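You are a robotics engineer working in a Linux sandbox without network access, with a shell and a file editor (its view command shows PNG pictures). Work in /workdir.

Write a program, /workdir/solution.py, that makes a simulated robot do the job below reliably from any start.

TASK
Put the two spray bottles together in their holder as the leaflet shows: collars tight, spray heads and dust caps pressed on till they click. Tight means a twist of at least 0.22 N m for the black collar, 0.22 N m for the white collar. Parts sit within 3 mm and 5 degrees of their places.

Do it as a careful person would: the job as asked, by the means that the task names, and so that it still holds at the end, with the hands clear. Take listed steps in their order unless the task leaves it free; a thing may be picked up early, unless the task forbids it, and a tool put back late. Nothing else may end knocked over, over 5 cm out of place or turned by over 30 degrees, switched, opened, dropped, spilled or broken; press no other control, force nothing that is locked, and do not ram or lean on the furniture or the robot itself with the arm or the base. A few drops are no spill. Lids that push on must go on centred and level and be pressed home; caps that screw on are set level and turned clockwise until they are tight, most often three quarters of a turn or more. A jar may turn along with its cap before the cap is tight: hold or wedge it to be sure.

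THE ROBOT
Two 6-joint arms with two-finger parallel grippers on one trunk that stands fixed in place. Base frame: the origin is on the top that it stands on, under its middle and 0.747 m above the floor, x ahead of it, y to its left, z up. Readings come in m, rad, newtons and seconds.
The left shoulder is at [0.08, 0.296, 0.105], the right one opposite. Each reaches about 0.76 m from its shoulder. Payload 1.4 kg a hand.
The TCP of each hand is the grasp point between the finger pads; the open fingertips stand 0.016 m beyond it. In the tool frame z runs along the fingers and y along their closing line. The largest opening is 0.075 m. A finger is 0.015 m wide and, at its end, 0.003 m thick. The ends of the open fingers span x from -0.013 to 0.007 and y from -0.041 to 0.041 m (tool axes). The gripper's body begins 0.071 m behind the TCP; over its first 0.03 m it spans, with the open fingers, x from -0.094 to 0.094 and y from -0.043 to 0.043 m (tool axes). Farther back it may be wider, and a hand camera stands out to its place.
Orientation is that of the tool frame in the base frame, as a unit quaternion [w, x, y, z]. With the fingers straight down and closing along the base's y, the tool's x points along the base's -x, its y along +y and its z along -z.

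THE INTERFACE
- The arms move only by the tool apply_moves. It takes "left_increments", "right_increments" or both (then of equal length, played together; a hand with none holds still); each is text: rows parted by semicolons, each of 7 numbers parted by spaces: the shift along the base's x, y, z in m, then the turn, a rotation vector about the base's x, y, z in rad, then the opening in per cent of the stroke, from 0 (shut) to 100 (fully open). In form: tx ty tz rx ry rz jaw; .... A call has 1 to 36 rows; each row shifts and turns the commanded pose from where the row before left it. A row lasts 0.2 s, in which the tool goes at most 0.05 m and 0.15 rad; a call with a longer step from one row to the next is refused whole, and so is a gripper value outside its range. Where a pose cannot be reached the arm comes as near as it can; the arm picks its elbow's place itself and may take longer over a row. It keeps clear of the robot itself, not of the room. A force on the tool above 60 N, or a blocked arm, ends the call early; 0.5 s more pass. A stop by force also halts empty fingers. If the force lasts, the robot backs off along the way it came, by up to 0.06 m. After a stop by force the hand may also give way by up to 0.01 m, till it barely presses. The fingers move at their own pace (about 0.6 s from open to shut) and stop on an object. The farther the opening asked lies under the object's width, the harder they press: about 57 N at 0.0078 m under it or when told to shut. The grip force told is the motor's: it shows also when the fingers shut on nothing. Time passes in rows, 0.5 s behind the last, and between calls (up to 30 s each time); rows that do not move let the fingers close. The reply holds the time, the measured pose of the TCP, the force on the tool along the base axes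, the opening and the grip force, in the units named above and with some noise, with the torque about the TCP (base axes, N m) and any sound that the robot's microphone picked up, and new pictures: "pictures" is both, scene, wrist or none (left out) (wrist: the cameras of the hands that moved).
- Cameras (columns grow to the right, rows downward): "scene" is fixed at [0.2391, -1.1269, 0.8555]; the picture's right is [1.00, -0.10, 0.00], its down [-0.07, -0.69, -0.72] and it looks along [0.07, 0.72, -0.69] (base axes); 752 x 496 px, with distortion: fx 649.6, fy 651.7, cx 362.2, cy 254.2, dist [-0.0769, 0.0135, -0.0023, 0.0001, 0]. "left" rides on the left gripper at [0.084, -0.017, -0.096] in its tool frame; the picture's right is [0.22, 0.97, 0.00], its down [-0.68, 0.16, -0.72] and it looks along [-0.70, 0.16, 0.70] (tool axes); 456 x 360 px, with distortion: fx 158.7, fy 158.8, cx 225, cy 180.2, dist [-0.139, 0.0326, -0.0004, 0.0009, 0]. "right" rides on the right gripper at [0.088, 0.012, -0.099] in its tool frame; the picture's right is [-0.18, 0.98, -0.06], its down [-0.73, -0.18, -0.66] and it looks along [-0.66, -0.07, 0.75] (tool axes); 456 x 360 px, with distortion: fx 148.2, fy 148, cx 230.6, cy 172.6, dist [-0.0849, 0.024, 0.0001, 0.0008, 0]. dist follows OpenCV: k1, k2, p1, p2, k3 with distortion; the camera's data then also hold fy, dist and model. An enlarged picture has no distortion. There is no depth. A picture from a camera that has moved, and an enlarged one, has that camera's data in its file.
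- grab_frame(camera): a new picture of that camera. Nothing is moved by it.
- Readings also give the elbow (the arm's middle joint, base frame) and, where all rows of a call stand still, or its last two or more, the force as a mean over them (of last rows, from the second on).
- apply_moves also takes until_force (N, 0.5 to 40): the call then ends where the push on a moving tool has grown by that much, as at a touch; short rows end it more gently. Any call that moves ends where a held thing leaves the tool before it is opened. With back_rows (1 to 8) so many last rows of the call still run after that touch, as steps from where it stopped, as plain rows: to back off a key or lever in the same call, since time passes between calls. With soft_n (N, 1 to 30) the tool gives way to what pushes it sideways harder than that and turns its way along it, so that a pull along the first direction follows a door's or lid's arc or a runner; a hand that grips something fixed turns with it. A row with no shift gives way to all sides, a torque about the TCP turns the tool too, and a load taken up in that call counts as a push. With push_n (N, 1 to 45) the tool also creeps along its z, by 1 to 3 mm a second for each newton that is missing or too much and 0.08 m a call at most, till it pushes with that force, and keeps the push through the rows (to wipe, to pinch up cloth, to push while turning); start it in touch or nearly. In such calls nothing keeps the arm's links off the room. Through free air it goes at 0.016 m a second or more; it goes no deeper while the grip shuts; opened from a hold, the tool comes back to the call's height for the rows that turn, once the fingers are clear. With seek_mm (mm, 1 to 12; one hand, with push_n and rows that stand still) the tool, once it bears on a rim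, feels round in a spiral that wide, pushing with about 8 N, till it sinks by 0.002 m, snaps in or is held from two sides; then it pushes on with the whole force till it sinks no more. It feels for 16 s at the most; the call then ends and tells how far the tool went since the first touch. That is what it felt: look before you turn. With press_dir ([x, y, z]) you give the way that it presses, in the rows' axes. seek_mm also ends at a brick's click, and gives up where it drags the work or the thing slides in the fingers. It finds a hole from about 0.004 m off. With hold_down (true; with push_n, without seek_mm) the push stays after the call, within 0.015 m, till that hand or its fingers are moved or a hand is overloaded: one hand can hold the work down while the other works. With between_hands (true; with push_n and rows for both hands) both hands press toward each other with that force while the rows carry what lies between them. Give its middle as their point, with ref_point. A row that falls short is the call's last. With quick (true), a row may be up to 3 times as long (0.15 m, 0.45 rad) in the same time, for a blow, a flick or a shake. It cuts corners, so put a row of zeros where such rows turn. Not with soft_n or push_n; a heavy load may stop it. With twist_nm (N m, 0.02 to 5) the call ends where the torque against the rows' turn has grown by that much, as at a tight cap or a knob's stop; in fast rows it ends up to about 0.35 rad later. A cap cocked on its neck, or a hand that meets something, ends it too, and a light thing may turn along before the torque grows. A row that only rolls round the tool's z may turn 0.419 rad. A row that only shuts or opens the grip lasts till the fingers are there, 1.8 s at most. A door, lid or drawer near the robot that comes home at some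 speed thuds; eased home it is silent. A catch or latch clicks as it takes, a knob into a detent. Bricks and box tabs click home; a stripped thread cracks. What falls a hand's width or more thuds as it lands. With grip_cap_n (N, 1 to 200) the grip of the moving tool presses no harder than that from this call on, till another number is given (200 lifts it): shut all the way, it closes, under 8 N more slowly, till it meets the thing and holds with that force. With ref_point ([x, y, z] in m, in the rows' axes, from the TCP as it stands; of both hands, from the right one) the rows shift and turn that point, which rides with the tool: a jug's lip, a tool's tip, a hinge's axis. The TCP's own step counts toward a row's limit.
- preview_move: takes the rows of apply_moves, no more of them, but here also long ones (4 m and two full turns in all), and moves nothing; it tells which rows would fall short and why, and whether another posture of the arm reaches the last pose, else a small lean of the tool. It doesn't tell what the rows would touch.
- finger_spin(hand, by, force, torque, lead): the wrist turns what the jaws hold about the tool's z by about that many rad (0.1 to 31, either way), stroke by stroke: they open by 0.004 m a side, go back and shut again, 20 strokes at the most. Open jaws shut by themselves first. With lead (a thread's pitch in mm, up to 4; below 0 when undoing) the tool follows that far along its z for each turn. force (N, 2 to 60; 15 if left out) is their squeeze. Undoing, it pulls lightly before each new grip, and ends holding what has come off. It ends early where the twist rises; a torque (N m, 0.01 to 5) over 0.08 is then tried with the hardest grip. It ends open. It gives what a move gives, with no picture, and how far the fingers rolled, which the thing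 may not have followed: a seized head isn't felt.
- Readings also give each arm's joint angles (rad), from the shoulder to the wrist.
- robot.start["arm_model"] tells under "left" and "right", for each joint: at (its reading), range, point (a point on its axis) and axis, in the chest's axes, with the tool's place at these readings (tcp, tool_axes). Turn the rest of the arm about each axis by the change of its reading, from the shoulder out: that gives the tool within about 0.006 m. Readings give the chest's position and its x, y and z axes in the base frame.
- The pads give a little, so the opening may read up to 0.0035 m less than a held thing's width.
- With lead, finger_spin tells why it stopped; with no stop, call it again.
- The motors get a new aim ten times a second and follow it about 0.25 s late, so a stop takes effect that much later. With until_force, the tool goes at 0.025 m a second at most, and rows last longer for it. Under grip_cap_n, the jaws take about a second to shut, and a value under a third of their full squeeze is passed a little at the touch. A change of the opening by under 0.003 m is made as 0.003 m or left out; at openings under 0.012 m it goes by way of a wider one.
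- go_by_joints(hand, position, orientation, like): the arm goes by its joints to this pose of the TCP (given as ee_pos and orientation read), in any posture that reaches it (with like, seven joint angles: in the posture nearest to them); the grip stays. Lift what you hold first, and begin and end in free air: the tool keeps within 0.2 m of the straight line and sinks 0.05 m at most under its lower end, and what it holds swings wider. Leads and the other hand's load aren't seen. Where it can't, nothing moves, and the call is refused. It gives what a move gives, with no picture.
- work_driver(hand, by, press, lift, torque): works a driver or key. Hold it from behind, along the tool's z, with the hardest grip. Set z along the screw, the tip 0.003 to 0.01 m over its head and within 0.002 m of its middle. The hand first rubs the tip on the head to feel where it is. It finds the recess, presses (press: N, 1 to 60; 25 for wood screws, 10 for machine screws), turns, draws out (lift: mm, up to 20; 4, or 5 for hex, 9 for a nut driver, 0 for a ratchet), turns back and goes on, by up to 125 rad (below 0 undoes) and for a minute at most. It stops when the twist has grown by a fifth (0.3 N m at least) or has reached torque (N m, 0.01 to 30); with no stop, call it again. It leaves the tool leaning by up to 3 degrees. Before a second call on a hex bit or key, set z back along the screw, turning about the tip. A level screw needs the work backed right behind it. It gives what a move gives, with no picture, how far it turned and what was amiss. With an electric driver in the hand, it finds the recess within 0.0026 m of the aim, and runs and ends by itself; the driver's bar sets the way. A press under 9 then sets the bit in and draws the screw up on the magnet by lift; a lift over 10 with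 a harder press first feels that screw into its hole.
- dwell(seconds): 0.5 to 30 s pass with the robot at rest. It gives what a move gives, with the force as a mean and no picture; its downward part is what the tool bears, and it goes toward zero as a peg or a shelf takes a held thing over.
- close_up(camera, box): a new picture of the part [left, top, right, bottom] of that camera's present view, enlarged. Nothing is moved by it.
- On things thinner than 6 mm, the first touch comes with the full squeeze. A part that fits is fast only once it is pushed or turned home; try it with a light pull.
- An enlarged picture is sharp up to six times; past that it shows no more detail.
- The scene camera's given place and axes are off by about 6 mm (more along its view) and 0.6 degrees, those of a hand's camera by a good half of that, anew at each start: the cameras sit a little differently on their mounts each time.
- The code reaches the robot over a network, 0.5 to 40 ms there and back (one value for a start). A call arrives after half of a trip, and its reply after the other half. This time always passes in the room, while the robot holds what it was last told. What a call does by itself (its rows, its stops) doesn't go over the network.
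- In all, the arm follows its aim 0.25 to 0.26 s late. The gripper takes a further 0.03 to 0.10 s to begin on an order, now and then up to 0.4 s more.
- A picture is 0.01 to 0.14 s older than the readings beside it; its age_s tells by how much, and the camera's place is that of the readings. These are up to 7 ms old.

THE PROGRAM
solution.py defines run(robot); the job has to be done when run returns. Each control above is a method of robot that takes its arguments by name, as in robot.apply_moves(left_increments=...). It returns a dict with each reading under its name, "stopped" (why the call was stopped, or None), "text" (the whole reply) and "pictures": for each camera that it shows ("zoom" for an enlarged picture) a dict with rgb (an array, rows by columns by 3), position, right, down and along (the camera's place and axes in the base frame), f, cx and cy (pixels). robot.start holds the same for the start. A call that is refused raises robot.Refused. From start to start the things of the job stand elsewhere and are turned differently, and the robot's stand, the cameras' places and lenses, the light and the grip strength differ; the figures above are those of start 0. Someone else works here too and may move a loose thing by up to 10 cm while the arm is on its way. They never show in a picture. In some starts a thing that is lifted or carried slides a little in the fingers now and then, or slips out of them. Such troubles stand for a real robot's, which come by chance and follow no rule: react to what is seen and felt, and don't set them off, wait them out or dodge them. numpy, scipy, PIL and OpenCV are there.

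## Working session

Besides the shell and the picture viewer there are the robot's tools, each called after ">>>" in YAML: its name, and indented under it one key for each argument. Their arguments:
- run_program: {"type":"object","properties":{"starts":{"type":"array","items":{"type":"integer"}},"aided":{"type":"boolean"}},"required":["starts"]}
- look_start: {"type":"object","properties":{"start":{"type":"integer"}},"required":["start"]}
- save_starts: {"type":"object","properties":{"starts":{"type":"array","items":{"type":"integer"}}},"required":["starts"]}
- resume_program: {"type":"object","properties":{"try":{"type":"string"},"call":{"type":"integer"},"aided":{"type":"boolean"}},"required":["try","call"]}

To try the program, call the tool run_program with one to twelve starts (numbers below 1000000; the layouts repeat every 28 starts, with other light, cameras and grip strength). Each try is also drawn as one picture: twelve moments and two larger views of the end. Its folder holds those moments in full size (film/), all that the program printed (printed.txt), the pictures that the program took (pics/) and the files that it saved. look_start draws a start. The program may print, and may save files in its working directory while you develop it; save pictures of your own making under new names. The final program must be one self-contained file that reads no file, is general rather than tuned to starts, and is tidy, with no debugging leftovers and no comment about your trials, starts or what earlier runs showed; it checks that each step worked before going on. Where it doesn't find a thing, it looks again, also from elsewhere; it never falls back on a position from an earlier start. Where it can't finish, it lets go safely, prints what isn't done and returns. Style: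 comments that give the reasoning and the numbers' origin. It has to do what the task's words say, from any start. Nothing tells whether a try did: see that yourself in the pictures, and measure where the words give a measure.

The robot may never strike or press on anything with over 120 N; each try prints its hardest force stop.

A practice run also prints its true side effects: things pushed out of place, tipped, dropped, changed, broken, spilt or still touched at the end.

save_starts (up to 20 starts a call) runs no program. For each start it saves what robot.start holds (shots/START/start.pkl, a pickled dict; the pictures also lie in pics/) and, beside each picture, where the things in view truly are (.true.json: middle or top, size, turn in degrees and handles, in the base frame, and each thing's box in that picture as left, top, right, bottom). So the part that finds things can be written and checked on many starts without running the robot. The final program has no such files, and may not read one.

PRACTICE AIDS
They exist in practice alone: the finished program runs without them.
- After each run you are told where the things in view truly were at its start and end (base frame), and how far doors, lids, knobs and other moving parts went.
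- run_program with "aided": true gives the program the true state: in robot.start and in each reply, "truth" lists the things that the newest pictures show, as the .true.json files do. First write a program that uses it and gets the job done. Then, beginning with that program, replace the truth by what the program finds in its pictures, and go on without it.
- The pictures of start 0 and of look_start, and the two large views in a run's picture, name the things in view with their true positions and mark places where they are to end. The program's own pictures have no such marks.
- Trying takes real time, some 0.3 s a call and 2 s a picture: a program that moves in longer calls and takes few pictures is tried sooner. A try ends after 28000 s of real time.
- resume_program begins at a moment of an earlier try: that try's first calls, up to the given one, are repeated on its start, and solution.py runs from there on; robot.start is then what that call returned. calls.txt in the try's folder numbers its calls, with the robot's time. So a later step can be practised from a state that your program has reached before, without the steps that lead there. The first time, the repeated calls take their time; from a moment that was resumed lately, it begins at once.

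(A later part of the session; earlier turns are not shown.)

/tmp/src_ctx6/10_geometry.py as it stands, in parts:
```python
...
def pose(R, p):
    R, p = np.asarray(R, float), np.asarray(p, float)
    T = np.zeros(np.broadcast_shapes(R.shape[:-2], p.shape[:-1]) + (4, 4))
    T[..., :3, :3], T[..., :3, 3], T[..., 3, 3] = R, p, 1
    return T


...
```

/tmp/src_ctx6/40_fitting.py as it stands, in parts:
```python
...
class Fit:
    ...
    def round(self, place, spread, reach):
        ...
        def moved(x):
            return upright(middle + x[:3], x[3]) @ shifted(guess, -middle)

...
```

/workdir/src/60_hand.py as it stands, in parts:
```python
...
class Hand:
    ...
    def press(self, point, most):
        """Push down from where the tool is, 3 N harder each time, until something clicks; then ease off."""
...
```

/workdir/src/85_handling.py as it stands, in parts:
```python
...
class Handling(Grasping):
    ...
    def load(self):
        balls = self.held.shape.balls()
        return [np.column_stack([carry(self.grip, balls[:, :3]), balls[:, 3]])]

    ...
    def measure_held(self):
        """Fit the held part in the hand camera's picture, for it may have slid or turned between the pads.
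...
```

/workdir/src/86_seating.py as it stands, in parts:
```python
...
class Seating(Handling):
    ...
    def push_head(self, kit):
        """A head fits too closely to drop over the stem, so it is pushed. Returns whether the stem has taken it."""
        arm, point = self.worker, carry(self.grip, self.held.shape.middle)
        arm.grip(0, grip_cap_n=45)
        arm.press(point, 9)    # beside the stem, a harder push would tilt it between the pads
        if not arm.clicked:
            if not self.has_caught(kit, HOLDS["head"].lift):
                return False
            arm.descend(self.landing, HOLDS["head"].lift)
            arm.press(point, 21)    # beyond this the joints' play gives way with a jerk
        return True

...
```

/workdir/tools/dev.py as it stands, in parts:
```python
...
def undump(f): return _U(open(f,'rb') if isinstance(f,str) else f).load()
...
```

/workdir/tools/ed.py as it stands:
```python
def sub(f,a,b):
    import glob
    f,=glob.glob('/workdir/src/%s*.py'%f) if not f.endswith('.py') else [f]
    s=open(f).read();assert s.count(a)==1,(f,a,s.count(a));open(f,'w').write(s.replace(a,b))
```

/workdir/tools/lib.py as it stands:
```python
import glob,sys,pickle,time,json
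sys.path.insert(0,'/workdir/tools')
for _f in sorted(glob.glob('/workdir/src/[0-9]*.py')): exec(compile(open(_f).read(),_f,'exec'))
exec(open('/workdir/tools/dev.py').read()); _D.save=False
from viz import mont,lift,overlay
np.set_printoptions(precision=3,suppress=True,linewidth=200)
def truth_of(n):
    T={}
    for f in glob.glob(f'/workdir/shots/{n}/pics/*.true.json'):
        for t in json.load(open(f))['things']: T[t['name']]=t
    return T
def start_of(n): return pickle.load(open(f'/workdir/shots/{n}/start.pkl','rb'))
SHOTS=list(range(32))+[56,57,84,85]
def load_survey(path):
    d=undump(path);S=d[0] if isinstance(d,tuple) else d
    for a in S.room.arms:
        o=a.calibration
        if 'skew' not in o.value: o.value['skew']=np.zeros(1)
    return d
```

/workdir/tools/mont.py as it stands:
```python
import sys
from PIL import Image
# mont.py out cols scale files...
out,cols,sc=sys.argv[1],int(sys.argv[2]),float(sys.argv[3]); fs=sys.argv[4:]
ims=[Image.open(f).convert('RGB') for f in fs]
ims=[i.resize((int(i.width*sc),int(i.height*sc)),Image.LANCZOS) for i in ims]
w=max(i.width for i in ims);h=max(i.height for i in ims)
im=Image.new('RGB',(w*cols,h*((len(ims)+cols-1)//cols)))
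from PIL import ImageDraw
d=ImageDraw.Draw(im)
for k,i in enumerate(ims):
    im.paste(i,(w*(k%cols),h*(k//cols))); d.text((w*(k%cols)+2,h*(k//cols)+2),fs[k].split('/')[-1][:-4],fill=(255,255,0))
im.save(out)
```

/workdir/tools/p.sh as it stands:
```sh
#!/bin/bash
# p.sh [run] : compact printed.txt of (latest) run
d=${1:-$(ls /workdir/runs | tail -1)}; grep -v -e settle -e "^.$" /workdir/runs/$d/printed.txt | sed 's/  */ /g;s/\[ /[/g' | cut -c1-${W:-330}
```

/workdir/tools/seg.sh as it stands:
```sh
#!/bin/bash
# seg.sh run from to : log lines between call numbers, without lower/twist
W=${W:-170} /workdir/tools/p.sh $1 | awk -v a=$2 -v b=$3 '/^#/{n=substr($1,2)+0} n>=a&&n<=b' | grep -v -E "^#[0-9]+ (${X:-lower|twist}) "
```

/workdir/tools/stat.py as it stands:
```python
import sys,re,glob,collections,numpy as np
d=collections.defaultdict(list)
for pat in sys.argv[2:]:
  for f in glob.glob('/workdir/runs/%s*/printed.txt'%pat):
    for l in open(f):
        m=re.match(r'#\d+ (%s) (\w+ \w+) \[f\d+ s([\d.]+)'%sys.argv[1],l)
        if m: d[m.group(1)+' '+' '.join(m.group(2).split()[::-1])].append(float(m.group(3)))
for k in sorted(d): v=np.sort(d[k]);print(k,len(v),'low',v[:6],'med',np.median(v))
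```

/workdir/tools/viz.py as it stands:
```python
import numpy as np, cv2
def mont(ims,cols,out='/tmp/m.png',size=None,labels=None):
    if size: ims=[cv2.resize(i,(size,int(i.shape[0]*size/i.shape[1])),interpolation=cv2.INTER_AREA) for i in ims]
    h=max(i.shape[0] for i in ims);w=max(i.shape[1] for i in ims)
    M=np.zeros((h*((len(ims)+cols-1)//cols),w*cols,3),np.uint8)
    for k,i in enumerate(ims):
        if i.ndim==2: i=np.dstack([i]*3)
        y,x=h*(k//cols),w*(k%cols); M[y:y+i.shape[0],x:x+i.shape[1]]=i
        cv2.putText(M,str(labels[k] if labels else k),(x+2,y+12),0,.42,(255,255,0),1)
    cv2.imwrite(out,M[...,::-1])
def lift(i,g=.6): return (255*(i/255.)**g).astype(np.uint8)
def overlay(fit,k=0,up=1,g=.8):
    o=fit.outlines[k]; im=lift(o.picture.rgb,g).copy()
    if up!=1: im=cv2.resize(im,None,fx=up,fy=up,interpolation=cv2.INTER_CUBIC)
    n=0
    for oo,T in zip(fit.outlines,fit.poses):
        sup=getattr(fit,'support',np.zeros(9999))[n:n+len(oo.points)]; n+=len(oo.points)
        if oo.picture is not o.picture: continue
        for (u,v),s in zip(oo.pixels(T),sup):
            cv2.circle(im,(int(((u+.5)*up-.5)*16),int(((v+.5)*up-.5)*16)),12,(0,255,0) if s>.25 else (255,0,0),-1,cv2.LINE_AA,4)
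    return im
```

>>> run_program:
  starts: [140,141,142,143,145,150,154,159,164,166]
  aided: true

```text
start 140: the program ran to its end; ended at 2357 s after 2300 calls; force stops 0; side effects: mist soap head is still touched; picture: runs/034_start140/film.png
truly, at the start (base frame, m): amber glass bottle middle [0.189, -0.432, 0.038], turned 28.0 degrees; black spray pump middle [0.431, -0.431, 0.053], turned 37.0 degrees; blue glass bottle middle [0.21, -0.073, 0.038], turned -161.0 degrees; white spray pump middle [0.474, -0.47, 0.053], turned -174.0 degrees; black collar middle [0.457, -0.245, 0.003], turned 51.0 degrees; black spray head middle [0.339, -0.211, 0.0], turned 37.0 degrees; grey dust cap middle [0.4, -0.533, 0.006], turned 1.0 degrees; white spray head middle [0.56, -0.51, 0.0], turned 13.0 degrees; clear dust cap middle [0.628, -0.652, 0.006], turned 5.0 degrees; pump rack middle [0.452, -0.451, 0.037], turned -43.0 degrees
truly, at the end (base frame, m): amber glass bottle middle [0.307, -0.322, 0.046], turned -4.0 degrees; black spray pump middle [0.307, -0.323, 0.063], turned -173.0 degrees; blue glass bottle middle [0.357, -0.364, 0.046], turned 83.0 degrees; white spray pump middle [0.357, -0.365, 0.063], turned -19.0 degrees; black collar middle [0.307, -0.322, 0.092], turned 37.0 degrees; black spray head middle [0.288, -0.169, 0.0], turned 47.0 degrees; grey dust cap middle [0.4, -0.533, 0.006], turned 1.0 degrees; white collar middle [0.357, -0.364, 0.092], turned -83.0 degrees; white spray head middle [0.358, -0.364, 0.125], turned 53.0 degrees; clear dust cap middle [0.628, -0.652, 0.006], turned 5.0 degrees; pump rack middle [0.452, -0.451, 0.037], turned -43.0 degrees; leaflet middle [0.568, -0.132, 0.119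], turned -57.0 degrees

start 141: the program did not end by itself; ended at 676 s after 575 calls; force stops 0; side effects: none; picture: runs/034_start141/film.png
truly, at the start (base frame, m): amber glass bottle middle [0.241, 0.37, 0.044], turned 172.0 degrees; blue glass bottle middle [0.147, 0.423, 0.044], turned 106.0 degrees; white spray pump middle [0.131, 0.004, 0.059], turned -110.0 degrees; black collar middle [0.291, -0.036, 0.008], turned -143.0 degrees; black spray head middle [0.273, 0.2, 0.005], turned -92.0 degrees; grey dust cap middle [0.215, -0.179, 0.01], turned 152.0 degrees; white collar middle [0.035, 0.159, 0.008], turned -87.0 degrees; white spray head middle [0.269, 0.487, 0.005], turned 41.0 degrees; clear dust cap middle [0.247, 0.098, 0.01], turned 96.0 degrees; leaflet middle [0.426, 0.21, 0.127], turned -94.0 degrees; pump rack middle [0.139, 0.032, 0.043], turned -106.0 degrees
truly, at the end (base frame, m): amber glass bottle middle [0.177, 0.27, 0.052], turned 167.0 degrees; black spray pump middle [0.177, 0.27, 0.069], turned -23.0 degrees; blue glass bottle middle [0.166, 0.204, 0.052], turned 6.0 degrees; white spray pump middle [0.166, 0.203, 0.069], turned -70.0 degrees; black collar middle [0.183, -0.092, 0.008], turned 9.0 degrees; black spray head middle [0.273, 0.2, 0.005], turned -92.0 degrees; grey dust cap middle [0.215, -0.179, 0.01], turned 152.0 degrees; white collar middle [0.035, 0.159, 0.008], turned -87.0 degrees; white spray head middle [0.269, 0.487, 0.005], turned 41.0 degrees; clear dust cap middle [0.247, 0.098, 0.01], turned 96.0 degrees; pump rack middle [0.139, 0.032, 0.043], turned -106.0 degrees; leaflet middle [0.426, 0.21, 0.127], turned -94.0 degrees
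-0.09  -0.    -5.8  -11.08  -4.16]
#384 holder [f87 s0.55 sh0.76 su0.4]
#386 holder [f88 s0.41 sh0.55 su0.8]
#388 holder [f89 s0.50 sh0.70 su0.4]
#390 holder [f90 s0.52 sh0.55 su0.4]
#392 holder [f91 s0.51 sh0.45 su0.4]
#398 fingers [f92 s0.54 sh0.72 su1.8] [  0.29   0.14   0.12  -7.14 -16.05   2.71]
#400 holder [f93 s0.50 sh0.47 su0.5]
#402 holder [f94 s0.51 sh0.70 su0.4]
#404 holder [f95 s0.57 sh0.51 su0.5]
#406 holder [f96 s0.51 sh0.71 su0.4]
#408 see black collar [f97 s0.50 sh1.00 su0.9] [-2.09  0.41  0.9   1.  ] [283.47 -46.67   0.74]
#412 see black collar [f98 s0.50 sh1.00 su0.2] [ 0.09  0.01 -0.15  1.52] [283.56 -46.66   0.59]
#417 held black collar [f99 s0.45 sh0.82 su0.5] [  1.61  -0.12  -1.35   3.5  -17.65  -2.73] w 27.000
#420 held black collar [f100 s0.48 sh0.83 su0.3] [-0.09 -0.02  0.03  1.71 -6.   -1.39] w 27.000
#425 lower 9.600 [-0.24  0.13 -1.26  2.97  0.11 -1.75] [-0.2 -0.5  0. ]
#426 lower 7.680 [-0.53 -0.35 -1.75  1.09  2.05 -0.13] [ 0.  -0.5 -0.1]
#427 lower 6.144 [-0.62 -1.14 -1.7  -1.24 -4.52  3.32] [-0.7  0.5 -1. ]
#428 lower 4.644 [ 0.55 -0.01 -1.84 -0.03 -6.27  2.31] [ 0.8 -0.1  0.6]
#429 lower 3.144 [-0.03 -0.56 -2.26 -3.79  0.05  3.86] [-0.6  0.5  0.5]
#430 lower 1.644 [ 0.51 -0.08 -2.2  -3.78 -1.91  2.69] [0.  0.1 0.2]
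#431 lower 0.144 [ 0.07 -0.29 -2.21 -1.24 -1.88  3.49] [-0.8  0.1  0.6]
#432 lower -1.356 [ 0.09 -0.2  -3.61 -1.25 -1.9   3.4 ] [-0.1  0.5  1.7]
#433 lower -2.856 [-0.04 -0.23 -5.05 -0.77 -4.31  1.73] [-0.2  0.3  1.3]
#434 lower -4.356 [-0.17 -0.28 -6.47  1.15 -6.16  1.55] [-0.5 -0.3  2.1]
#439 see black collar [f101 s0.16 sh1.00 su0.7] [ 19.45   0.05  -0.18 -81.22] [f102 s0.13 sh1.00 su0.8] [  17.56    1.31    0.91 -112.4 ] [158.72 -97.83  13.62]
#449 is black collar [f104 s0.61 sh1.00 su0.1]
#449 found black collar [174.12 -99.66  10.32] [ 0. -0. -1.] TRUE [0.183, -0.092, 0.008] z[-0.002, 0.018] yaw 9 tilt 180
#449 scan 0 []
#451 see black collar [f105 s0.41 sh1.00 su0.3] [ 0.56  1.06 -0.53 -0.16] [f106 s0.23 sh1.00 su1.2] [ 0.19 -0.48  2.42 -0.93] [174.68 -98.6   19.76]
#457 is black collar [f108 s0.58 sh1.00 su0.1]
#457 found black collar [173.15 -98.31   9.69] [ 0.  0. -1.] TRUE [0.183, -0.092, 0.008] z[-0.002, 0.018] yaw 9 tilt 180
#457 scan 0 []
#459 see black collar [f109 s0.41 sh1.00 su0.2] [ 0.6  -0.64 -0.39  0.19] [f110 s0.32 sh1.00 su2.8] [ 0.55 -0.69  5.66 -2.67] [173.75 -98.95  19.28]
#480 scan 0 ['black collar']
#512 scan 1 ['black collar']
#536 scan 2 ['black collar']
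#559 scan 3 ['black collar']

start 142: the program ran to its end; ended at 928 s after 774 calls; force stops 0; side effects: none; picture: runs/034_start142/film.png
truly, at the start (base frame, m): amber glass bottle middle [0.191, -0.049, 0.04], turned -170.0 degrees; black spray pump middle [0.436, -0.347, 0.055], turned -150.0 degrees; blue glass bottle middle [0.287, -0.106, 0.04], turned 71.0 degrees; white spray pump middle [0.412, -0.295, 0.055], turned 140.0 degrees; black collar middle [0.364, -0.354, 0.006], turned 54.0 degrees; black spray head middle [0.087, -0.144, 0.003], turned -121.0 degrees; grey dust cap middle [0.279, -0.336, 0.008], turned -130.0 degrees; white collar middle [0.36, -0.163, 0.006], turned -153.0 degrees; white spray head middle [0.312, -0.429, 0.003], turned 158.0 degrees; clear dust cap middle [0.226, -0.357, 0.008], turned -32.0 degrees; pump rack middle [0.424, -0.321, 0.039], turned -65.0 degrees; leaflet middle [0.517, -0.102, 0.126], turned -47.0 degrees
truly, at the end (base frame, m): amber glass bottle middle [0.207, -0.215, 0.048], turned 160.0 degrees; black spray pump middle [0.207, -0.214, 0.064], turned -110.0 degrees; blue glass bottle middle [0.251, -0.262, 0.048], turned 41.0 degrees; white spray pump middle [0.252, -0.262, 0.064], turned 9.0 degrees; black collar middle [0.364, -0.354, 0.006], turned 54.0 degrees; black spray head middle [0.087, -0.144, 0.003], turned -121.0 degrees; grey dust cap middle [0.277, -0.334, 0.008], turned 140.0 degrees; white collar middle [0.251, -0.262, 0.093], turned -173.0 degrees; white spray head middle [0.252, -0.262, 0.118], turned -162.0 degrees; clear dust cap middle [0.251, -0.262, 0.114], turned -178.0 degrees; pump rack middle [0.424, -0.322, 0.039], turned -65.0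 degrees; leaflet middle [0.517, -0.102, 0.126], turned -47.0 degrees

start 143: the program ran to its end; ended at 2390 s after 2300 calls; force stops 0; side effects: mist soap head is still touched; picture: runs/034_start143/film.png
truly, at the start (base frame, m): amber glass bottle middle [0.329, 0.358, 0.039], turned 59.0 degrees; black spray pump middle [0.124, 0.14, 0.054], turned 94.0 degrees; blue glass bottle middle [0.556, 0.395, 0.039], turned 95.0 degrees; white spray pump middle [0.158, 0.186, 0.054], turned -53.0 degrees; black collar middle [0.375, 0.465, 0.004], turned -169.0 degrees; black spray head middle [0.006, 0.166, 0.002], turned -7.0 degrees; grey dust cap middle [0.269, 0.08, 0.007], turned -35.0 degrees; white collar middle [0.236, 0.38, 0.004], turned -67.0 degrees; white spray head middle [0.276, 0.455, 0.002], turned 153.0 degrees; clear dust cap middle [0.059, 0.072, 0.007], turned 34.0 degrees; leaflet middle [0.526, 0.056, 0.128], turned -139.0 degrees; pump rack middle [0.141, 0.163, 0.038], turned -126.0 degrees
truly, at the end (base frame, m): amber glass bottle middle [0.286, 0.296, 0.047], turned 177.0 degrees; black spray pump middle [0.286, 0.296, 0.063], turned -44.0 degrees; blue glass bottle middle [0.24, 0.251, 0.047], turned -124.0 degrees; white spray pump middle [0.24, 0.251, 0.063], turned 101.0 degrees; black collar middle [0.286, 0.296, 0.092], turned 167.0 degrees; black spray head middle [0.286, 0.296, 0.117], turned 74.0 degrees; grey dust cap middle [0.269, 0.08, 0.007], turned -35.0 degrees; white collar middle [0.24, 0.251, 0.092], turned -98.0 degrees; white spray head middle [0.244, 0.25, 0.127], turned 95.0 degrees; clear dust cap middle [0.059, 0.072, 0.007], turned 34.0 degrees; pump rack middle [0.142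, 0.164, 0.038], turned -126.0 degrees; leaflet middle [0.526, 0.056, 0.128], turned -139.0 degrees

start 145: the program did not end by itself; ended at 185 s after 185 calls; force stops 0; side effects: mist vinegar is still touched; picture: runs/034_start145/film.png
truly, at the start (base frame, m): amber glass bottle middle [0.099, -0.127, 0.039], turned 135.0 degrees; black spray pump middle [0.416, -0.466, 0.054], turned 17.0 degrees; blue glass bottle middle [0.333, -0.294, 0.039], turned 99.0 degrees; white spray pump middle [0.415, -0.522, 0.054], turned -29.0 degrees; black collar middle [0.542, -0.54, 0.005], turned 130.0 degrees; black spray head middle [0.439, -0.681, 0.003], turned 32.0 degrees; grey dust cap middle [0.454, -0.288, 0.008], turned -29.0 degrees; white collar middle [0.155, -0.419, 0.005], turned -2.0 degrees; white spray head middle [0.653, -0.5, 0.003], turned 126.0 degrees; clear dust cap middle [0.379, -0.213, 0.008], turned -52.0 degrees; pump rack middle [0.415, -0.494, 0.039], turned -92.0 degrees; leaflet middle [0.514, -0.132, 0.126], turned -52.0 degrees
truly, at the end (base frame, m): amber glass bottle middle [0.26, -0.328, 0.073], turned 45.0 degrees; black spray pump middle [0.416, -0.466, 0.054], turned 17.0 degrees; blue glass bottle middle [0.333, -0.294, 0.039], turned 99.0 degrees; white spray pump middle [0.415, -0.522, 0.054], turned -29.0 degrees; black collar middle [0.542, -0.54, 0.005], turned 130.0 degrees; black spray head middle [0.439, -0.681, 0.003], turned 32.0 degrees; grey dust cap middle [0.454, -0.288, 0.008], turned -29.0 degrees; white collar middle [0.155, -0.419, 0.005], turned -2.0 degrees; white spray head middle [0.653, -0.5, 0.003], turned 126.0 degrees; clear dust cap middle [0.379, -0.213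, 0.008], turned -52.0 degrees; pump rack middle [0.415, -0.494, 0.039], turned -92.0 degrees; leaflet middle [0.514, -0.132, 0.126], turned -52.0 degrees
k [ 404.59 -496.23   41.21] [0. 0. 1.] TRUE [0.415, -0.494, 0.039] z[-0.004, 0.081] yaw -92 tilt 0
#61 pump [f17 s0.65 sh0.84 su0.9]
#61 found white pump [ 403.52 -524.52   57.8 ] [0. 0. 1.] TRUE [0.415, -0.522, 0.054] z[0.003, 0.105] yaw -29 tilt 0
#62 pump [f18 s0.69 sh0.68 su0.3]
#62 found black pump [ 405.36 -468.48   56.73] [0. 0. 1.] TRUE [0.416, -0.466, 0.054] z[0.003, 0.105] yaw 17 tilt 0
#63 is clear cap [f20 s0.68 sh1.00 su2.7]
#63 found clear cap [ 367.83 -215.92   10.67] [ 0.61 -0.79  0.  ] TRUE [0.379, -0.213, 0.008] z[-0.004, 0.02] yaw -52 tilt 90
#69 is grey cap [f21 s0.67 sh1.00 su0.6]
#69 found grey cap [ 441.37 -294.59   13.61] [-0.88  0.47  0.  ] TRUE [0.454, -0.288, 0.008] z[-0.004, 0.02] yaw -29 tilt 90
#76 is black collar [f22 s0.68 sh1.00 su0.6]
#76 found black collar [ 531.95 -542.01    7.78] [0. 0. 1.] TRUE [0.542, -0.54, 0.005] z[-0.004, 0.015] yaw 130 tilt 0
#79 is black head [f23 s0.65 sh1.00 su0.3]
#79 found black head [ 428.56 -683.66    6.01] [0. 0. 1.] TRUE [0.439, -0.681, 0.003] z[-0.004, 0.01] yaw 32 tilt 0
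#79 scan 0 ['amber bottle', 'blue bottle', 'white collar', 'white head']
#90 is white collar [f25 s0.75 sh1.00 su0.2]
#90 found white collar [ 144.6  -419.19    8.84] [0. 0. 1.] TRUE [0.155, -0.419, 0.005] z[-0.004, 0.015] yaw -2 tilt 0
#92 scan 1 ['amber bottle', 'blue bottle', 'white head']
#97 is amber bottle [f27 s0.55 sh1.00 su1.2]
#97 found amber bottle [  88.36 -128.54   41.52] [0. 0. 1.] TRUE [0.099, -0.127, 0.039] z[-0.004, 0.083] yaw 135 tilt 0
#100 is blue bottle [f28 s0.59 sh1.00 su0.3]
#100 found blue bottle [ 322.66 -296.68   43.49] [0. 0. 1.] TRUE [0.333, -0.294, 0.039] z[-0.004, 0.083] yaw 99 tilt 0
#108 scan 2 ['white head']
#122 scan 3 ['white head']
#139 scan 4 ['white head']
#150 scan 5 ['white head']
#167 is white head [f33 s0.74 sh1.00 su0.1]
#167 found white head [ 641.08 -501.84    6.56] [ 0.  0. -1.] TRUE [0.653, -0.5, 0.003] z[-0.004, 0.01] yaw 126 tilt 0
#167 scan 6 []
CHECKPOINT bottle0_167 167 real 259
#169 see amber bottle [f34 s0.57 sh0.73 su1.2] [ 1.61  0.25  2.32 -1.2 ] [  89.97 -128.29    0.26]
#169 lead 0.000
#169 plan amber bottle right goal 1 tilt 0 w 0.044 costs [0.   0.01 0.   0.  ] play 0.012
#171 see amber bottle [f35 s0.52 sh1.00 su0.1] [-0.18  0.5   0.07  0.52] [  89.79 -127.8     0.33]
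#174 see amber bottle [f36 s0.49 sh1.00 su0.1] [-0.17 -0.27 -0.14  0.45] [  89.62 -128.06    0.19]
#182 held amber bottle [f37 s0.53 sh0.93 su1.6] [ 0.55 -0.38  0.73  0.87  8.44  0.  ] w 41.700

start 150: the program ran to its end; ended at 2381 s after 2300 calls; force stops 0; side effects: mist vinegar head is still touched; picture: runs/034_start150/film.png
truly, at the start (base frame, m): amber glass bottle middle [0.38, -0.198, 0.039], turned 140.0 degrees; black spray pump middle [0.42, -0.384, 0.055], turned -83.0 degrees; blue glass bottle middle [0.154, -0.165, 0.039], turned 38.0 degrees; white spray pump middle [0.442, -0.438, 0.055], turned 127.0 degrees; black collar middle [0.55, -0.558, 0.004], turned -119.0 degrees; black spray head middle [0.101, -0.406, 0.001], turned -122.0 degrees; grey dust cap middle [0.261, -0.48, 0.006], turned -120.0 degrees; white collar middle [0.39, -0.316, 0.004], turned -16.0 degrees; white spray head middle [0.187, -0.407, 0.001], turned 135.0 degrees; clear dust cap middle [0.299, -0.26, 0.006], turned 88.0 degrees; pump rack middle [0.431, -0.411, 0.038], turned -68.0 degrees; leaflet middle [0.505, -0.094, 0.127], turned -62.0 degrees
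truly, at the end (base frame, m): amber glass bottle middle [0.224, -0.288, 0.047], turned 93.0 degrees; black spray pump middle [0.225, -0.289, 0.064], turned 107.0 degrees; blue glass bottle middle [0.263, -0.342, 0.047], turned -56.0 degrees; white spray pump middle [0.263, -0.343, 0.064], turned -76.0 degrees; black collar middle [0.224, -0.288, 0.094], turned -116.0 degrees; black spray head middle [0.223, -0.288, 0.139], turned 13.0 degrees; grey dust cap middle [0.261, -0.48, 0.006], turned -120.0 degrees; white collar middle [0.263, -0.342, 0.094], turned -115.0 degrees; white spray head middle [0.187, -0.407, 0.001], turned 135.0 degrees; clear dust cap middle [0.299, -0.26, 0.006], turned 88.0 degrees; pump rack middle [0.431, -0.411, 0.038], turned -68.0 degrees; leaflet middle [0.505, -0.094, 0.127], turned -62.0 degrees

start 154: the program ran to its end; ended at 1109 s after 934 calls; force stops 0; side effects: none; picture: runs/034_start154/film.png
truly, at the start (base frame, m): amber glass bottle middle [0.252, -0.258, 0.044], turned 10.0 degrees; black spray pump middle [0.68, -0.301, 0.059], turned 151.0 degrees; blue glass bottle middle [0.353, -0.318, 0.044], turned -103.0 degrees; white spray pump middle [0.624, -0.282, 0.059], turned -8.0 degrees; black collar middle [0.565, -0.174, 0.008], turned -147.0 degrees; black spray head middle [0.677, -0.14, 0.005], turned -71.0 degrees; grey dust cap middle [0.457, -0.159, 0.01], turned -60.0 degrees; white collar middle [0.219, -0.138, 0.008], turned 153.0 degrees; white spray head middle [0.618, -0.365, 0.005], turned 92.0 degrees; clear dust cap middle [0.444, -0.367, 0.01], turned 38.0 degrees; leaflet middle [0.411, 0.119, 0.134], turned -10.0 degrees; pump rack middle [0.652, -0.292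, 0.043], turned -19.0 degrees
truly, at the end (base frame, m): amber glass bottle middle [0.383, -0.214, 0.052], turned -99.0 degrees; blue glass bottle middle [0.447, -0.231, 0.052], turned 136.0 degrees; white spray pump middle [0.448, -0.231, 0.069], turned -144.0 degrees; black collar middle [0.383, -0.214, 0.098], turned -125.0 degrees; grey dust cap middle [0.383, -0.214, 0.12], turned -101.0 degrees; white collar middle [0.447, -0.231, 0.098], turned 114.0 degrees; white spray head middle [0.448, -0.231, 0.124], turned 102.0 degrees; clear dust cap middle [0.447, -0.231, 0.12], turned -140.0 degrees; pump rack middle [0.65, -0.291, 0.043], turned -20.0 degrees; leaflet middle [0.405, 0.097, 0.134], turned -9.0 degrees

start 159: the program ran to its end; ended at 1353 s after 1103 calls; force stops 0; side effects: none; picture: runs/034_start159/film.png
truly, at the start (base frame, m): amber glass bottle middle [0.313, -0.251, 0.041], turned 149.0 degrees; black spray pump middle [0.405, -0.395, 0.056], turned 62.0 degrees; blue glass bottle middle [0.071, -0.143, 0.041], turned -124.0 degrees; white spray pump middle [0.458, -0.418, 0.056], turned -49.0 degrees; black collar middle [0.397, -0.217, 0.006], turned -106.0 degrees; black spray head middle [0.254, -0.464, 0.003], turned 118.0 degrees; grey dust cap middle [0.157, -0.415, 0.009], turned 100.0 degrees; white collar middle [0.337, -0.629, 0.006], turned 11.0 degrees; white spray head middle [0.288, -0.098, 0.003], turned 56.0 degrees; pump rack middle [0.431, -0.407, 0.04], turned -24.0 degrees; leaflet middle [0.489, -0.122, 0.132], turned -58.0 degrees
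truly, at the end (base frame, m): amber glass bottle middle [0.219, -0.249, 0.049], turned -178.0 degrees; blue glass bottle middle [0.252, -0.306, 0.049], turned -164.0 degrees; white spray pump middle [0.252, -0.307, 0.066], turned 124.0 degrees; black collar middle [0.219, -0.249, 0.095], turned -35.0 degrees; grey dust cap middle [0.219, -0.249, 0.116], turned 147.0 degrees; white collar middle [0.252, -0.306, 0.095], turned 66.0 degrees; white spray head middle [0.252, -0.307, 0.12], turned 17.0 degrees; clear dust cap middle [0.252, -0.306, 0.116], turned 117.0 degrees; pump rack middle [0.431, -0.407, 0.04], turned -24.0 degrees; leaflet middle [0.489, -0.122, 0.132], turned -58.0 degrees

start 164: the program ran to its end; ended at 2683 s after 1587 calls; force stops 1, the hardest at 107 N; side effects: none; picture: runs/034_start164/film.png
truly, at the start (base frame, m): amber glass bottle middle [0.219, -0.195, 0.038], turned -91.0 degrees; black spray pump middle [0.267, -0.365, 0.053], turned -141.0 degrees; blue glass bottle middle [0.035, -0.152, 0.038], turned -60.0 degrees; white spray pump middle [0.251, -0.308, 0.053], turned -16.0 degrees; black collar middle [0.067, -0.603, 0.002], turned 75.0 degrees; black spray head middle [0.239, -0.025, -0.001], turned 18.0 degrees; grey dust cap middle [0.044, -0.082, 0.004], turned 18.0 degrees; white collar middle [-0.055, -0.516, 0.002], turned 118.0 degrees; white spray head middle [0.135, -0.533, -0.001], turned 27.0 degrees; clear dust cap middle [0.171, -0.372, 0.004], turned -134.0 degrees; pump rack middle [0.259, -0.337, 0.037], turned -74.0 degrees; leaflet middle [0.47, -0.203, 0.116], turned -104.0 degrees
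truly, at the end (base frame, m): amber glass bottle middle [0.142, -0.178, 0.046], turned 70.0 degrees; black spray pump middle [0.142, -0.179, 0.063], turned -150.0 degrees; blue glass bottle middle [0.133, -0.245, 0.046], turned -99.0 degrees; white spray pump middle [0.133, -0.245, 0.063], turned -39.0 degrees; black collar middle [0.142, -0.178, 0.092], turned 98.0 degrees; black spray head middle [0.239, -0.025, -0.001], turned 18.0 degrees; grey dust cap middle [0.044, -0.082, 0.004], turned 18.0 degrees; white collar middle [0.153, -0.011, 0.002], turned -142.0 degrees; clear dust cap middle [0.171, -0.372, 0.004], turned -134.0 degrees; leaflet middle [0.531, -0.246, 0.116], turned -82.0 degrees; pump rack middle [0.22, -0.361, 0.037], turned -67.0 degrees

start 166: the program ran to its end; ended at 1129 s after 757 calls; force stops 0; side effects: none; picture: runs/034_start166/film.png
truly, at the start (base frame, m): amber glass bottle middle [0.49, -0.216, 0.039], turned 5.0 degrees; black spray pump middle [0.481, -0.431, 0.054], turned -16.0 degrees; blue glass bottle middle [0.254, -0.14, 0.039], turned 160.0 degrees; white spray pump middle [0.525, -0.467, 0.054], turned 79.0 degrees; black collar middle [0.147, -0.079, 0.004], turned -50.0 degrees; black spray head middle [0.377, -0.527, 0.001], turned -57.0 degrees; grey dust cap middle [0.493, -0.336, 0.007], turned -38.0 degrees; white collar middle [0.646, -0.259, 0.004], turned 151.0 degrees; white spray head middle [0.685, -0.546, 0.001], turned 64.0 degrees; clear dust cap middle [0.353, -0.441, 0.007], turned -127.0 degrees; leaflet middle [0.406, 0.006, 0.134], turned -28.0 degrees; pump rack middle [0.503, -0.449, 0.038], turned -40.0 degrees
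truly, at the end (base frame, m): amber glass bottle middle [0.311, -0.284, 0.047], turned 55.0 degrees; blue glass bottle middle [0.367, -0.317, 0.047], turned 120.0 degrees; white spray pump middle [0.368, -0.317, 0.064], turned 99.0 degrees; black collar middle [0.311, -0.284, 0.093], turned -104.0 degrees; grey dust cap middle [0.311, -0.284, 0.114], turned -160.0 degrees; white collar middle [0.646, -0.259, 0.004], turned 151.0 degrees; white spray head middle [0.685, -0.546, 0.001], turned 64.0 degrees; clear dust cap middle [0.353, -0.441, 0.007], turned -127.0 degrees; pump rack middle [0.503, -0.449, 0.038], turned -40.0 degrees; leaflet middle [0.406, 0.006, 0.134], turned -28.0 degrees
```

```bash
cd /workdir; python tools/sum.py 034 | sed -E 's/s{8,}/s8+/g; s/(\.n){4,}/.n4+/g' | cut -c1-900; free -m | head -2
```

```text
034_start140 sssss B0_150(r0). B1_187(r5). P0_226(r20). P1_283(r25). C0_345(r5).c[T0.34] B0_473. C1_498(r-20>)(r5)..c[T0.36] B1_673. H0_699(r5).n4+ <black head does not go in> H0_969.n4+ <black head does not go in> H0_1234(r5).n4+ <black head does not go in> H0_1529 <no grasp takes black head to its place> H0_1537(r5).n4+ <black head does not go in> H0_1866(r5).n4+ <black head does not go in> H1_2218(r25).n.n <CAPPED> <real 3355 cpu 247> 

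034_start141 ssss B0_131(l5). B1_175(l0). P0_208(l30). P1_266(l25). C0_328(r45) <right camera does not get to see holder> C0_362(r40>)ssssss 

034_start142 ss B0_93(r0). B1_130(r0). P0_172(r20). P1_229(r25). C0_292(r0) <black collar is not where it was> C0_305(r0) <black collar is not where it was> C0_318(r0) <black collar is not where it was> C0_331(r0) <black collar is not where it was> C0_344(r0) <black collar is not where it was> C0_357(r0) <black collar is not where it was> C1_373(r10).c[T0.34] B1_508. H1_533(r10).c!sn12 K1_599sss <clear cap is not found> K1_627ssss(r60)...!sn9 <black collar, black head, grey cap> <real 1370 cpu 186> 

034_start143 sssss B0_118(l5). B1_155(l25). P0_191(l25). P1_248(l25). C0_310(l10).c[T0.36] B0_476. C1_501(l10).c[T0.38] B1_682. H0_704(l5).c!sn21 H1_769(l10).n4+ <white head does not go in> H1_1032.n4+ <white head does not go in> H1_1321(l10).n4+ <white head does not go in> H1_1650(l15).n4+ <white head does not go in> H1_1995(l10).n4+ <CAPPED> <real 3479 cpu 204> 

034_start145 sssssss B0_167(r0) 

034_start150 ss B0_99(r5). B1_139(r5). P0_178(r20). P1_242(r25). C0_305(r25).c[T0.37] B0_463.. C1_498(r10).c[T0.35] B1_665. H0_689(r-30>)(r15).n4+ <black head does not go in> H0_995.n4+ <black head does not go in> H0_1281(r15).n4+ <black head does not go in> H0_1578(r15).n4+ <black head does not go in> H0_1865(r15).n4+ <black head does not go in> H0_2154(r15).n4+. <CAPPED> <real 3509 cpu 212> 

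034_start154 ss B0_104(r5). B1_142(r5). P0_184(r60). P1_249(r45) <fingers have not got white pump> P1_273(r45). C0_339(r25).c[T0.35] B0_466. C1_491(r15).c[T0.46] B1_618. H0_642(r45).n.!sn9 H1_697(r30).c!sn12 K0_761(r-75)..!sn36 K1_847(r85)..!sn33 <Both spray bottles are together.> <real 1625 cpu 137> 

034_start159 sss B0_115(r5). B1_154(r5).... P0_232(r25). P1_295(r25). C0_354(r10).c[T0.34] B0_492. C1_518(r15).c[T0.34] B1_667. H0_693(r20)!sn. H1_734(r15).6c!sn12 K0_797(r-65>) <grey cap is not where it was> K0_807s(r-90>)(r55).!sn9 K1_911(r0>) <fingers have not got clear cap> K1_934(r0>) <fingers have not got clear cap> K1_956(r0>) <fingers have not got clear cap> K1_980(r0>) <fingers have not got clear cap> K1_1001(r0>)(r55).!sn9 <Both spray bottles are together.> <real 1976 cpu 217> 

034_start164 sssss B0_136(r0). B1_176(r-5). P0_212(r25). P1_269(l80) <white pump is not where it was> P1_323(l80) <white pump is not where it was> P1_334(l80) <fingers have not got white pump> P1_359(l80) <white pump is not where it was> P1_370(l80) <white pump is not where it was> P1_383(l80). C0_453(r0)...c[T0.42] B0_627. <a pose is out of reach> B0_651 C1_652(r0>)(l40) <white collar is not where it was> C1_697(l40) <white collar is not where it was> C1_709(l40) <white collar is not where it was> C1_721(l40) <white collar is not where it was> C1_733(l40) <white collar is not where it was> C1_745(l45) <white collar is not where it was> H0_757(r15)m <fingers have not got black head> H0_783s8+ms8+ <not found: black head>m B1_865 <arm was stopped on its way ((right hand): force on tool passed its limit at 107 N (reading> B1_868ms8+ <not found: blue bottle> B1_1184s8+ <not found: blue bottl

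034_start166 ssss B0_128(r10). B1_170(r0). P0_207(r25). P1_258(r35). C0_323(r10).c[T0.36] B0_478. C1_501(r35) <white collar is not where it was> C1_515(r35) <white collar is not where it was> C1_530(r35) <white collar is not where it was> C1_546(r35) <white collar is not where it was> C1_559(r35) <white collar is not where it was> C1_571(r35) <white collar is not where it was> H0_587 <no grasp takes black head to its place> H0_594(r10).c!sn15 K0_656(r85) <fingers have not got grey cap> K0_679(r85).m!sn33 <white collar, white head, clear cap> <real 1642 cpu 167> 

               total        used        free      shared  buff/cache   available
Mem:            3984         317        3728          13         126        3667
```

```bash
cd /workdir && W=130 X='lower|held|caught' tools/seg.sh 034_start143 790 880 | cut -c1-110 | grep -v "press 6"; python tools/mont.py /tmp/m.png 4 0.6 $(ls runs/034_start143/f*held_white_head* | sed -n '3p;4p') $(ls runs/034_start143/f1[4-9]*see_blue* | sed -n 3p) $(ls runs/034_start140/f*held_black_head* | sed -n '3p') $(ls runs/034_start142/f*see_black_collar* | sed -n 3p) $(ls runs/034_start166/f*see_white_collar* | sed -n '4p') $(ls runs/034_start164/f*see_white_collar* | tail -1) $(ls runs/034_start141/f105a*)
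```

```text
#801 LEFT white head 6.156 [0.49 -0.26 6.13] [0. 0. 0.] False
#804 press 9 [0.2 0.11 -1.21 3.19 7.58 1.86] [0.8 -0.1 6.4]
#807 see blue bottle [f143 s0.49 sh0.83 su0.0] [0.12 0.12 0.07 0.29] [f144 s0.20 sh0.90 su1.1] [-0.15 0.1 2.15
#820 LEFT white head 5.224 [-0.84 0.48 5.22] [-1.07 0.23 0. ] False
#823 press 9 [0.03 0.23 -0.2 1.9 1.71 0.39] [-0.4 -0.4 9.2]
#826 see blue bottle [f146 s0.48 sh0.83 su0.0] [0.81 0.03 -0.08 0.63] [f147 s0.21 sh0.85 su0.9] [0.62 0.06 1.8
#838 LEFT white head 5.893 [1.17 -0.51 5.88] [1.07 -0.23 0. ] False
#841 press 9 [0.53 -0.27 -1.12 4.03 13.67 0.31] [-1. 0. 7.5]
#844 see blue bottle [f149 s0.47 sh0.83 su0.1] [1.04 -0.35 -0.17 0.71] [f150 s0.19 sh0.94 su0.3] [-1.43 0.42 0
#856 LEFT white head 5.984 [-0.27 1.65 5.98] [0.23 1.07 0. ] False
#859 press 9 [0.45 0.15 -0.81 2.9 5.59 -1.26] [-0.6 -0.1 8.8]
#862 see blue bottle [f152 s0.49 sh0.84 su0.0] [0.67 0.05 0.05 0.58] [f153 s0.20 sh0.87 su0.9] [0.64 0. 1.75 -
#877 LEFT white head 6.067 [0.25 -1.56 6.08] [-0.23 -1.07 0. ] False
#880 press 9 [0.11 0.46 -1.01 4.64 3.3 0.45] [-0.3 0. 7.8]
```

View /tmp/m.png

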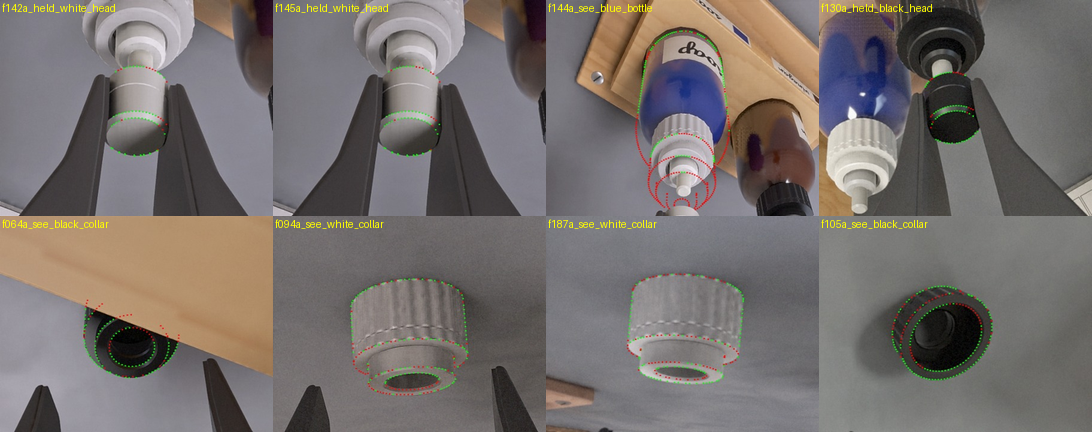

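```bash
cd /workdir && for n in 140 143 150; do grep TROUBLE runs/034_start$n/printed.txt | head -3 | cut -c1-90; done; W=130 tools/seg.sh 034_start143 769 860 | grep "held\|see" | cut -c1-100 | head -9; python tools/stat.py see 034 | cut -c1-100; ls runs/034_start143/pics | sed -n '200,203p'
```

```text
#966 TROUBLE TRUE [0.308, -0.319, 0.127] z[0.119, 0.134] yaw 18 tilt 0
#1211 TROUBLE TRUE [0.308, -0.322, 0.128] z[0.121, 0.136] yaw 8 tilt 0
#1505 TROUBLE TRUE [0.309, -0.322, 0.128] z[0.12, 0.135] yaw 8 tilt 0
#1029 TROUBLE TRUE [0.242, 0.251, 0.129] z[0.121, 0.136] yaw 93 tilt 1
#1295 TROUBLE TRUE [0.242, 0.25, 0.128] z[0.121, 0.135] yaw 103 tilt 0
#1624 TROUBLE TRUE [0.245, 0.251, 0.127] z[0.12, 0.135] yaw 93 tilt 1
#992 TROUBLE TRUE [0.226, -0.286, 0.129] z[0.121, 0.136] yaw 11 tilt 1
#1255 TROUBLE TRUE [0.227, -0.286, 0.129] z[0.121, 0.136] yaw 12 tilt 0
#1552 TROUBLE TRUE [0.229, -0.286, 0.131] z[0.124, 0.139] yaw 12 tilt 0
#771 see white head [f135 s0.78 sh1.00 su0.2] [-0.03 0.04 -0.38 0.15] [f136 s0.66 sh1.00 su0.6] [-0.
#773 see white head [f137 s0.74 sh1.00 su0.1] [-0.33 -0. -0.05 -0.5 ] [276.45 454.04 0.33]
#777 see white head [f138 s0.67 sh1.00 su0.1] [0.38 -0.01 -0.07 0.19] [276.83 454.03 0.26]
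#785 held white head [f139 s0.66 sh0.63 su1.1] [0.46 -0.04 0.48 -0.29 0.94 0.05] w 13.300
#788 held white head [f140 s0.68 sh0.63 su0.1] [-0.04 -0. 0.07 -0.69 0.76 0.12] w 13.300
#789 see blue bottle [f141 s0.48 sh0.82 su0.0] [0.13 0.24 0.03 0.76] [238.6 249.18 8.83]
#801 held white head [f142 s0.61 sh0.63 su0.1] [-0.03 0. 0.04 -0.75 -0.21 0.13] w 13.300
#807 see blue bottle [f143 s0.49 sh0.83 su0.0] [0.12 0.12 0.07 0.29] [f144 s0.20 sh0.90 su1.1] [-0.1
#820 held white head [f145 s0.62 sh0.63 su0.1] [-0.03 0. 0.03 -0.79 -0.2 0.14] w 13.300
see bottle amber 288 low [0.11 0.11 0.11 0.17 0.17 0.18] med 0.5
see bottle blue 210 low [0.11 0.11 0.12 0.15 0.15 0.16] med 0.49
see cap clear 37 low [0.12 0.16 0.16 0.18 0.25 0.43] med 0.77
see cap grey 24 low [0.03 0.03 0.48 0.49 0.49 0.51] med 0.58
see collar black 46 low [0.16 0.21 0.22 0.24 0.24 0.25] med 0.5700000000000001
see collar white 54 low [0.32 0.35 0.36 0.37 0.37 0.38] med 0.59
see head black 47 low [0.48 0.53 0.55 0.56 0.57 0.57] med 0.69
see head white 24 low [0.55 0.67 0.67 0.73 0.74 0.74] med 0.78
see pump black 59 low [0.29 0.33 0.35 0.4  0.43 0.44] med 0.68
see pump white 81 low [0.28 0.31 0.31 0.33 0.34 0.39] med 0.66
1246_zoom.png
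124_zoom.json
124_zoom.png
125_zoom.json
```

```bash
cd /workdir && cat > /tmp/e.py <<'E'
exec(open('/workdir/tools/ed.py').read())
sub('86','''        arm.press(point, 9)    # beside the stem, a harder push would tilt it between the pads
        if not arm.clicked:
''','''        arm.press(point, 45)    # about what the pads hold
        self.landing = arm.tool
        if not arm.clicked:
            self.measure_held()
''')
sub('86','''            arm.press(point, 21)    # beyond this the joints' play gives way with a jerk
''','')
E
python /tmp/e.py
cat > tools/moved.py <<'E'
# moved.py RUN name... : when did things move (from the blob/truth log or pics/*.true.json)
import sys,glob,json,re
last={}
for f in sorted(glob.glob('/workdir/runs/%s/pics/*.true.json'%sys.argv[1]),key=lambda f:int(f.split('/')[-1].split('_')[0])):
    n=int(f.split('/')[-1].split('_')[0])
    for t in json.load(open(f))['things']:
        if any(k in t['name'] for k in sys.argv[2:]):
            o=last.get(t['name'])
            if o and max(abs(a-b) for a,b in zip(o[1],t['centre']))>.0015: print(t['name'],o,'->',n,t['centre'])
            last[t['name']]=(n,t['centre'])
E
ls runs/034_start154/pics | grep -c true; python tools/moved.py 034_start154 leaflet rack; python tools/moved.py 034_start164 leaflet rack | head -8
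cat > /tmp/a.py <<'E'
exec(open('/workdir/tools/lib.py').read())
import resource
for n in (140,141,142,143,145,150,154,159,164,166):
    S=undump(sorted(glob.glob(f'runs/034_start{n}/ck_bottle0_*'),key=lambda f:int(f[:-4].split('_')[-1]))[0]);L=S.leaflet
    print(n,(L.middle*1e3).round(),round(math.degrees(math.atan2(L.pose[1,0],L.pose[0,0]))),'rack',(S.rack.middle*1e3).round()[:2])
print(resource.getrusage(0).ru_maxrss)
E
python /tmp/a.py
```

```text
0
140 [ 563. -145.  124.] -56 rack [ 436. -455.]
141 [439. 198. 126.] -97 rack [133.  22.]
142 [ 513. -103.  130.] -47 rack [ 416. -321.]
143 [532.  54. 134.] -140 rack [140. 162.]
145 [ 520. -128.  128.] -54 rack [ 405. -496.]
150 [ 503. -100.  133.] -62 rack [ 427. -416.]
154 [402.  98. 135.] -9 rack [ 651. -289.]
159 [ 494. -127.  135.] -58 rack [ 439. -408.]
164 [ 468. -196.  125.] -105 rack [ 255. -333.]
166 [410.   7. 137.] -28 rack [ 501. -445.]
167776
```

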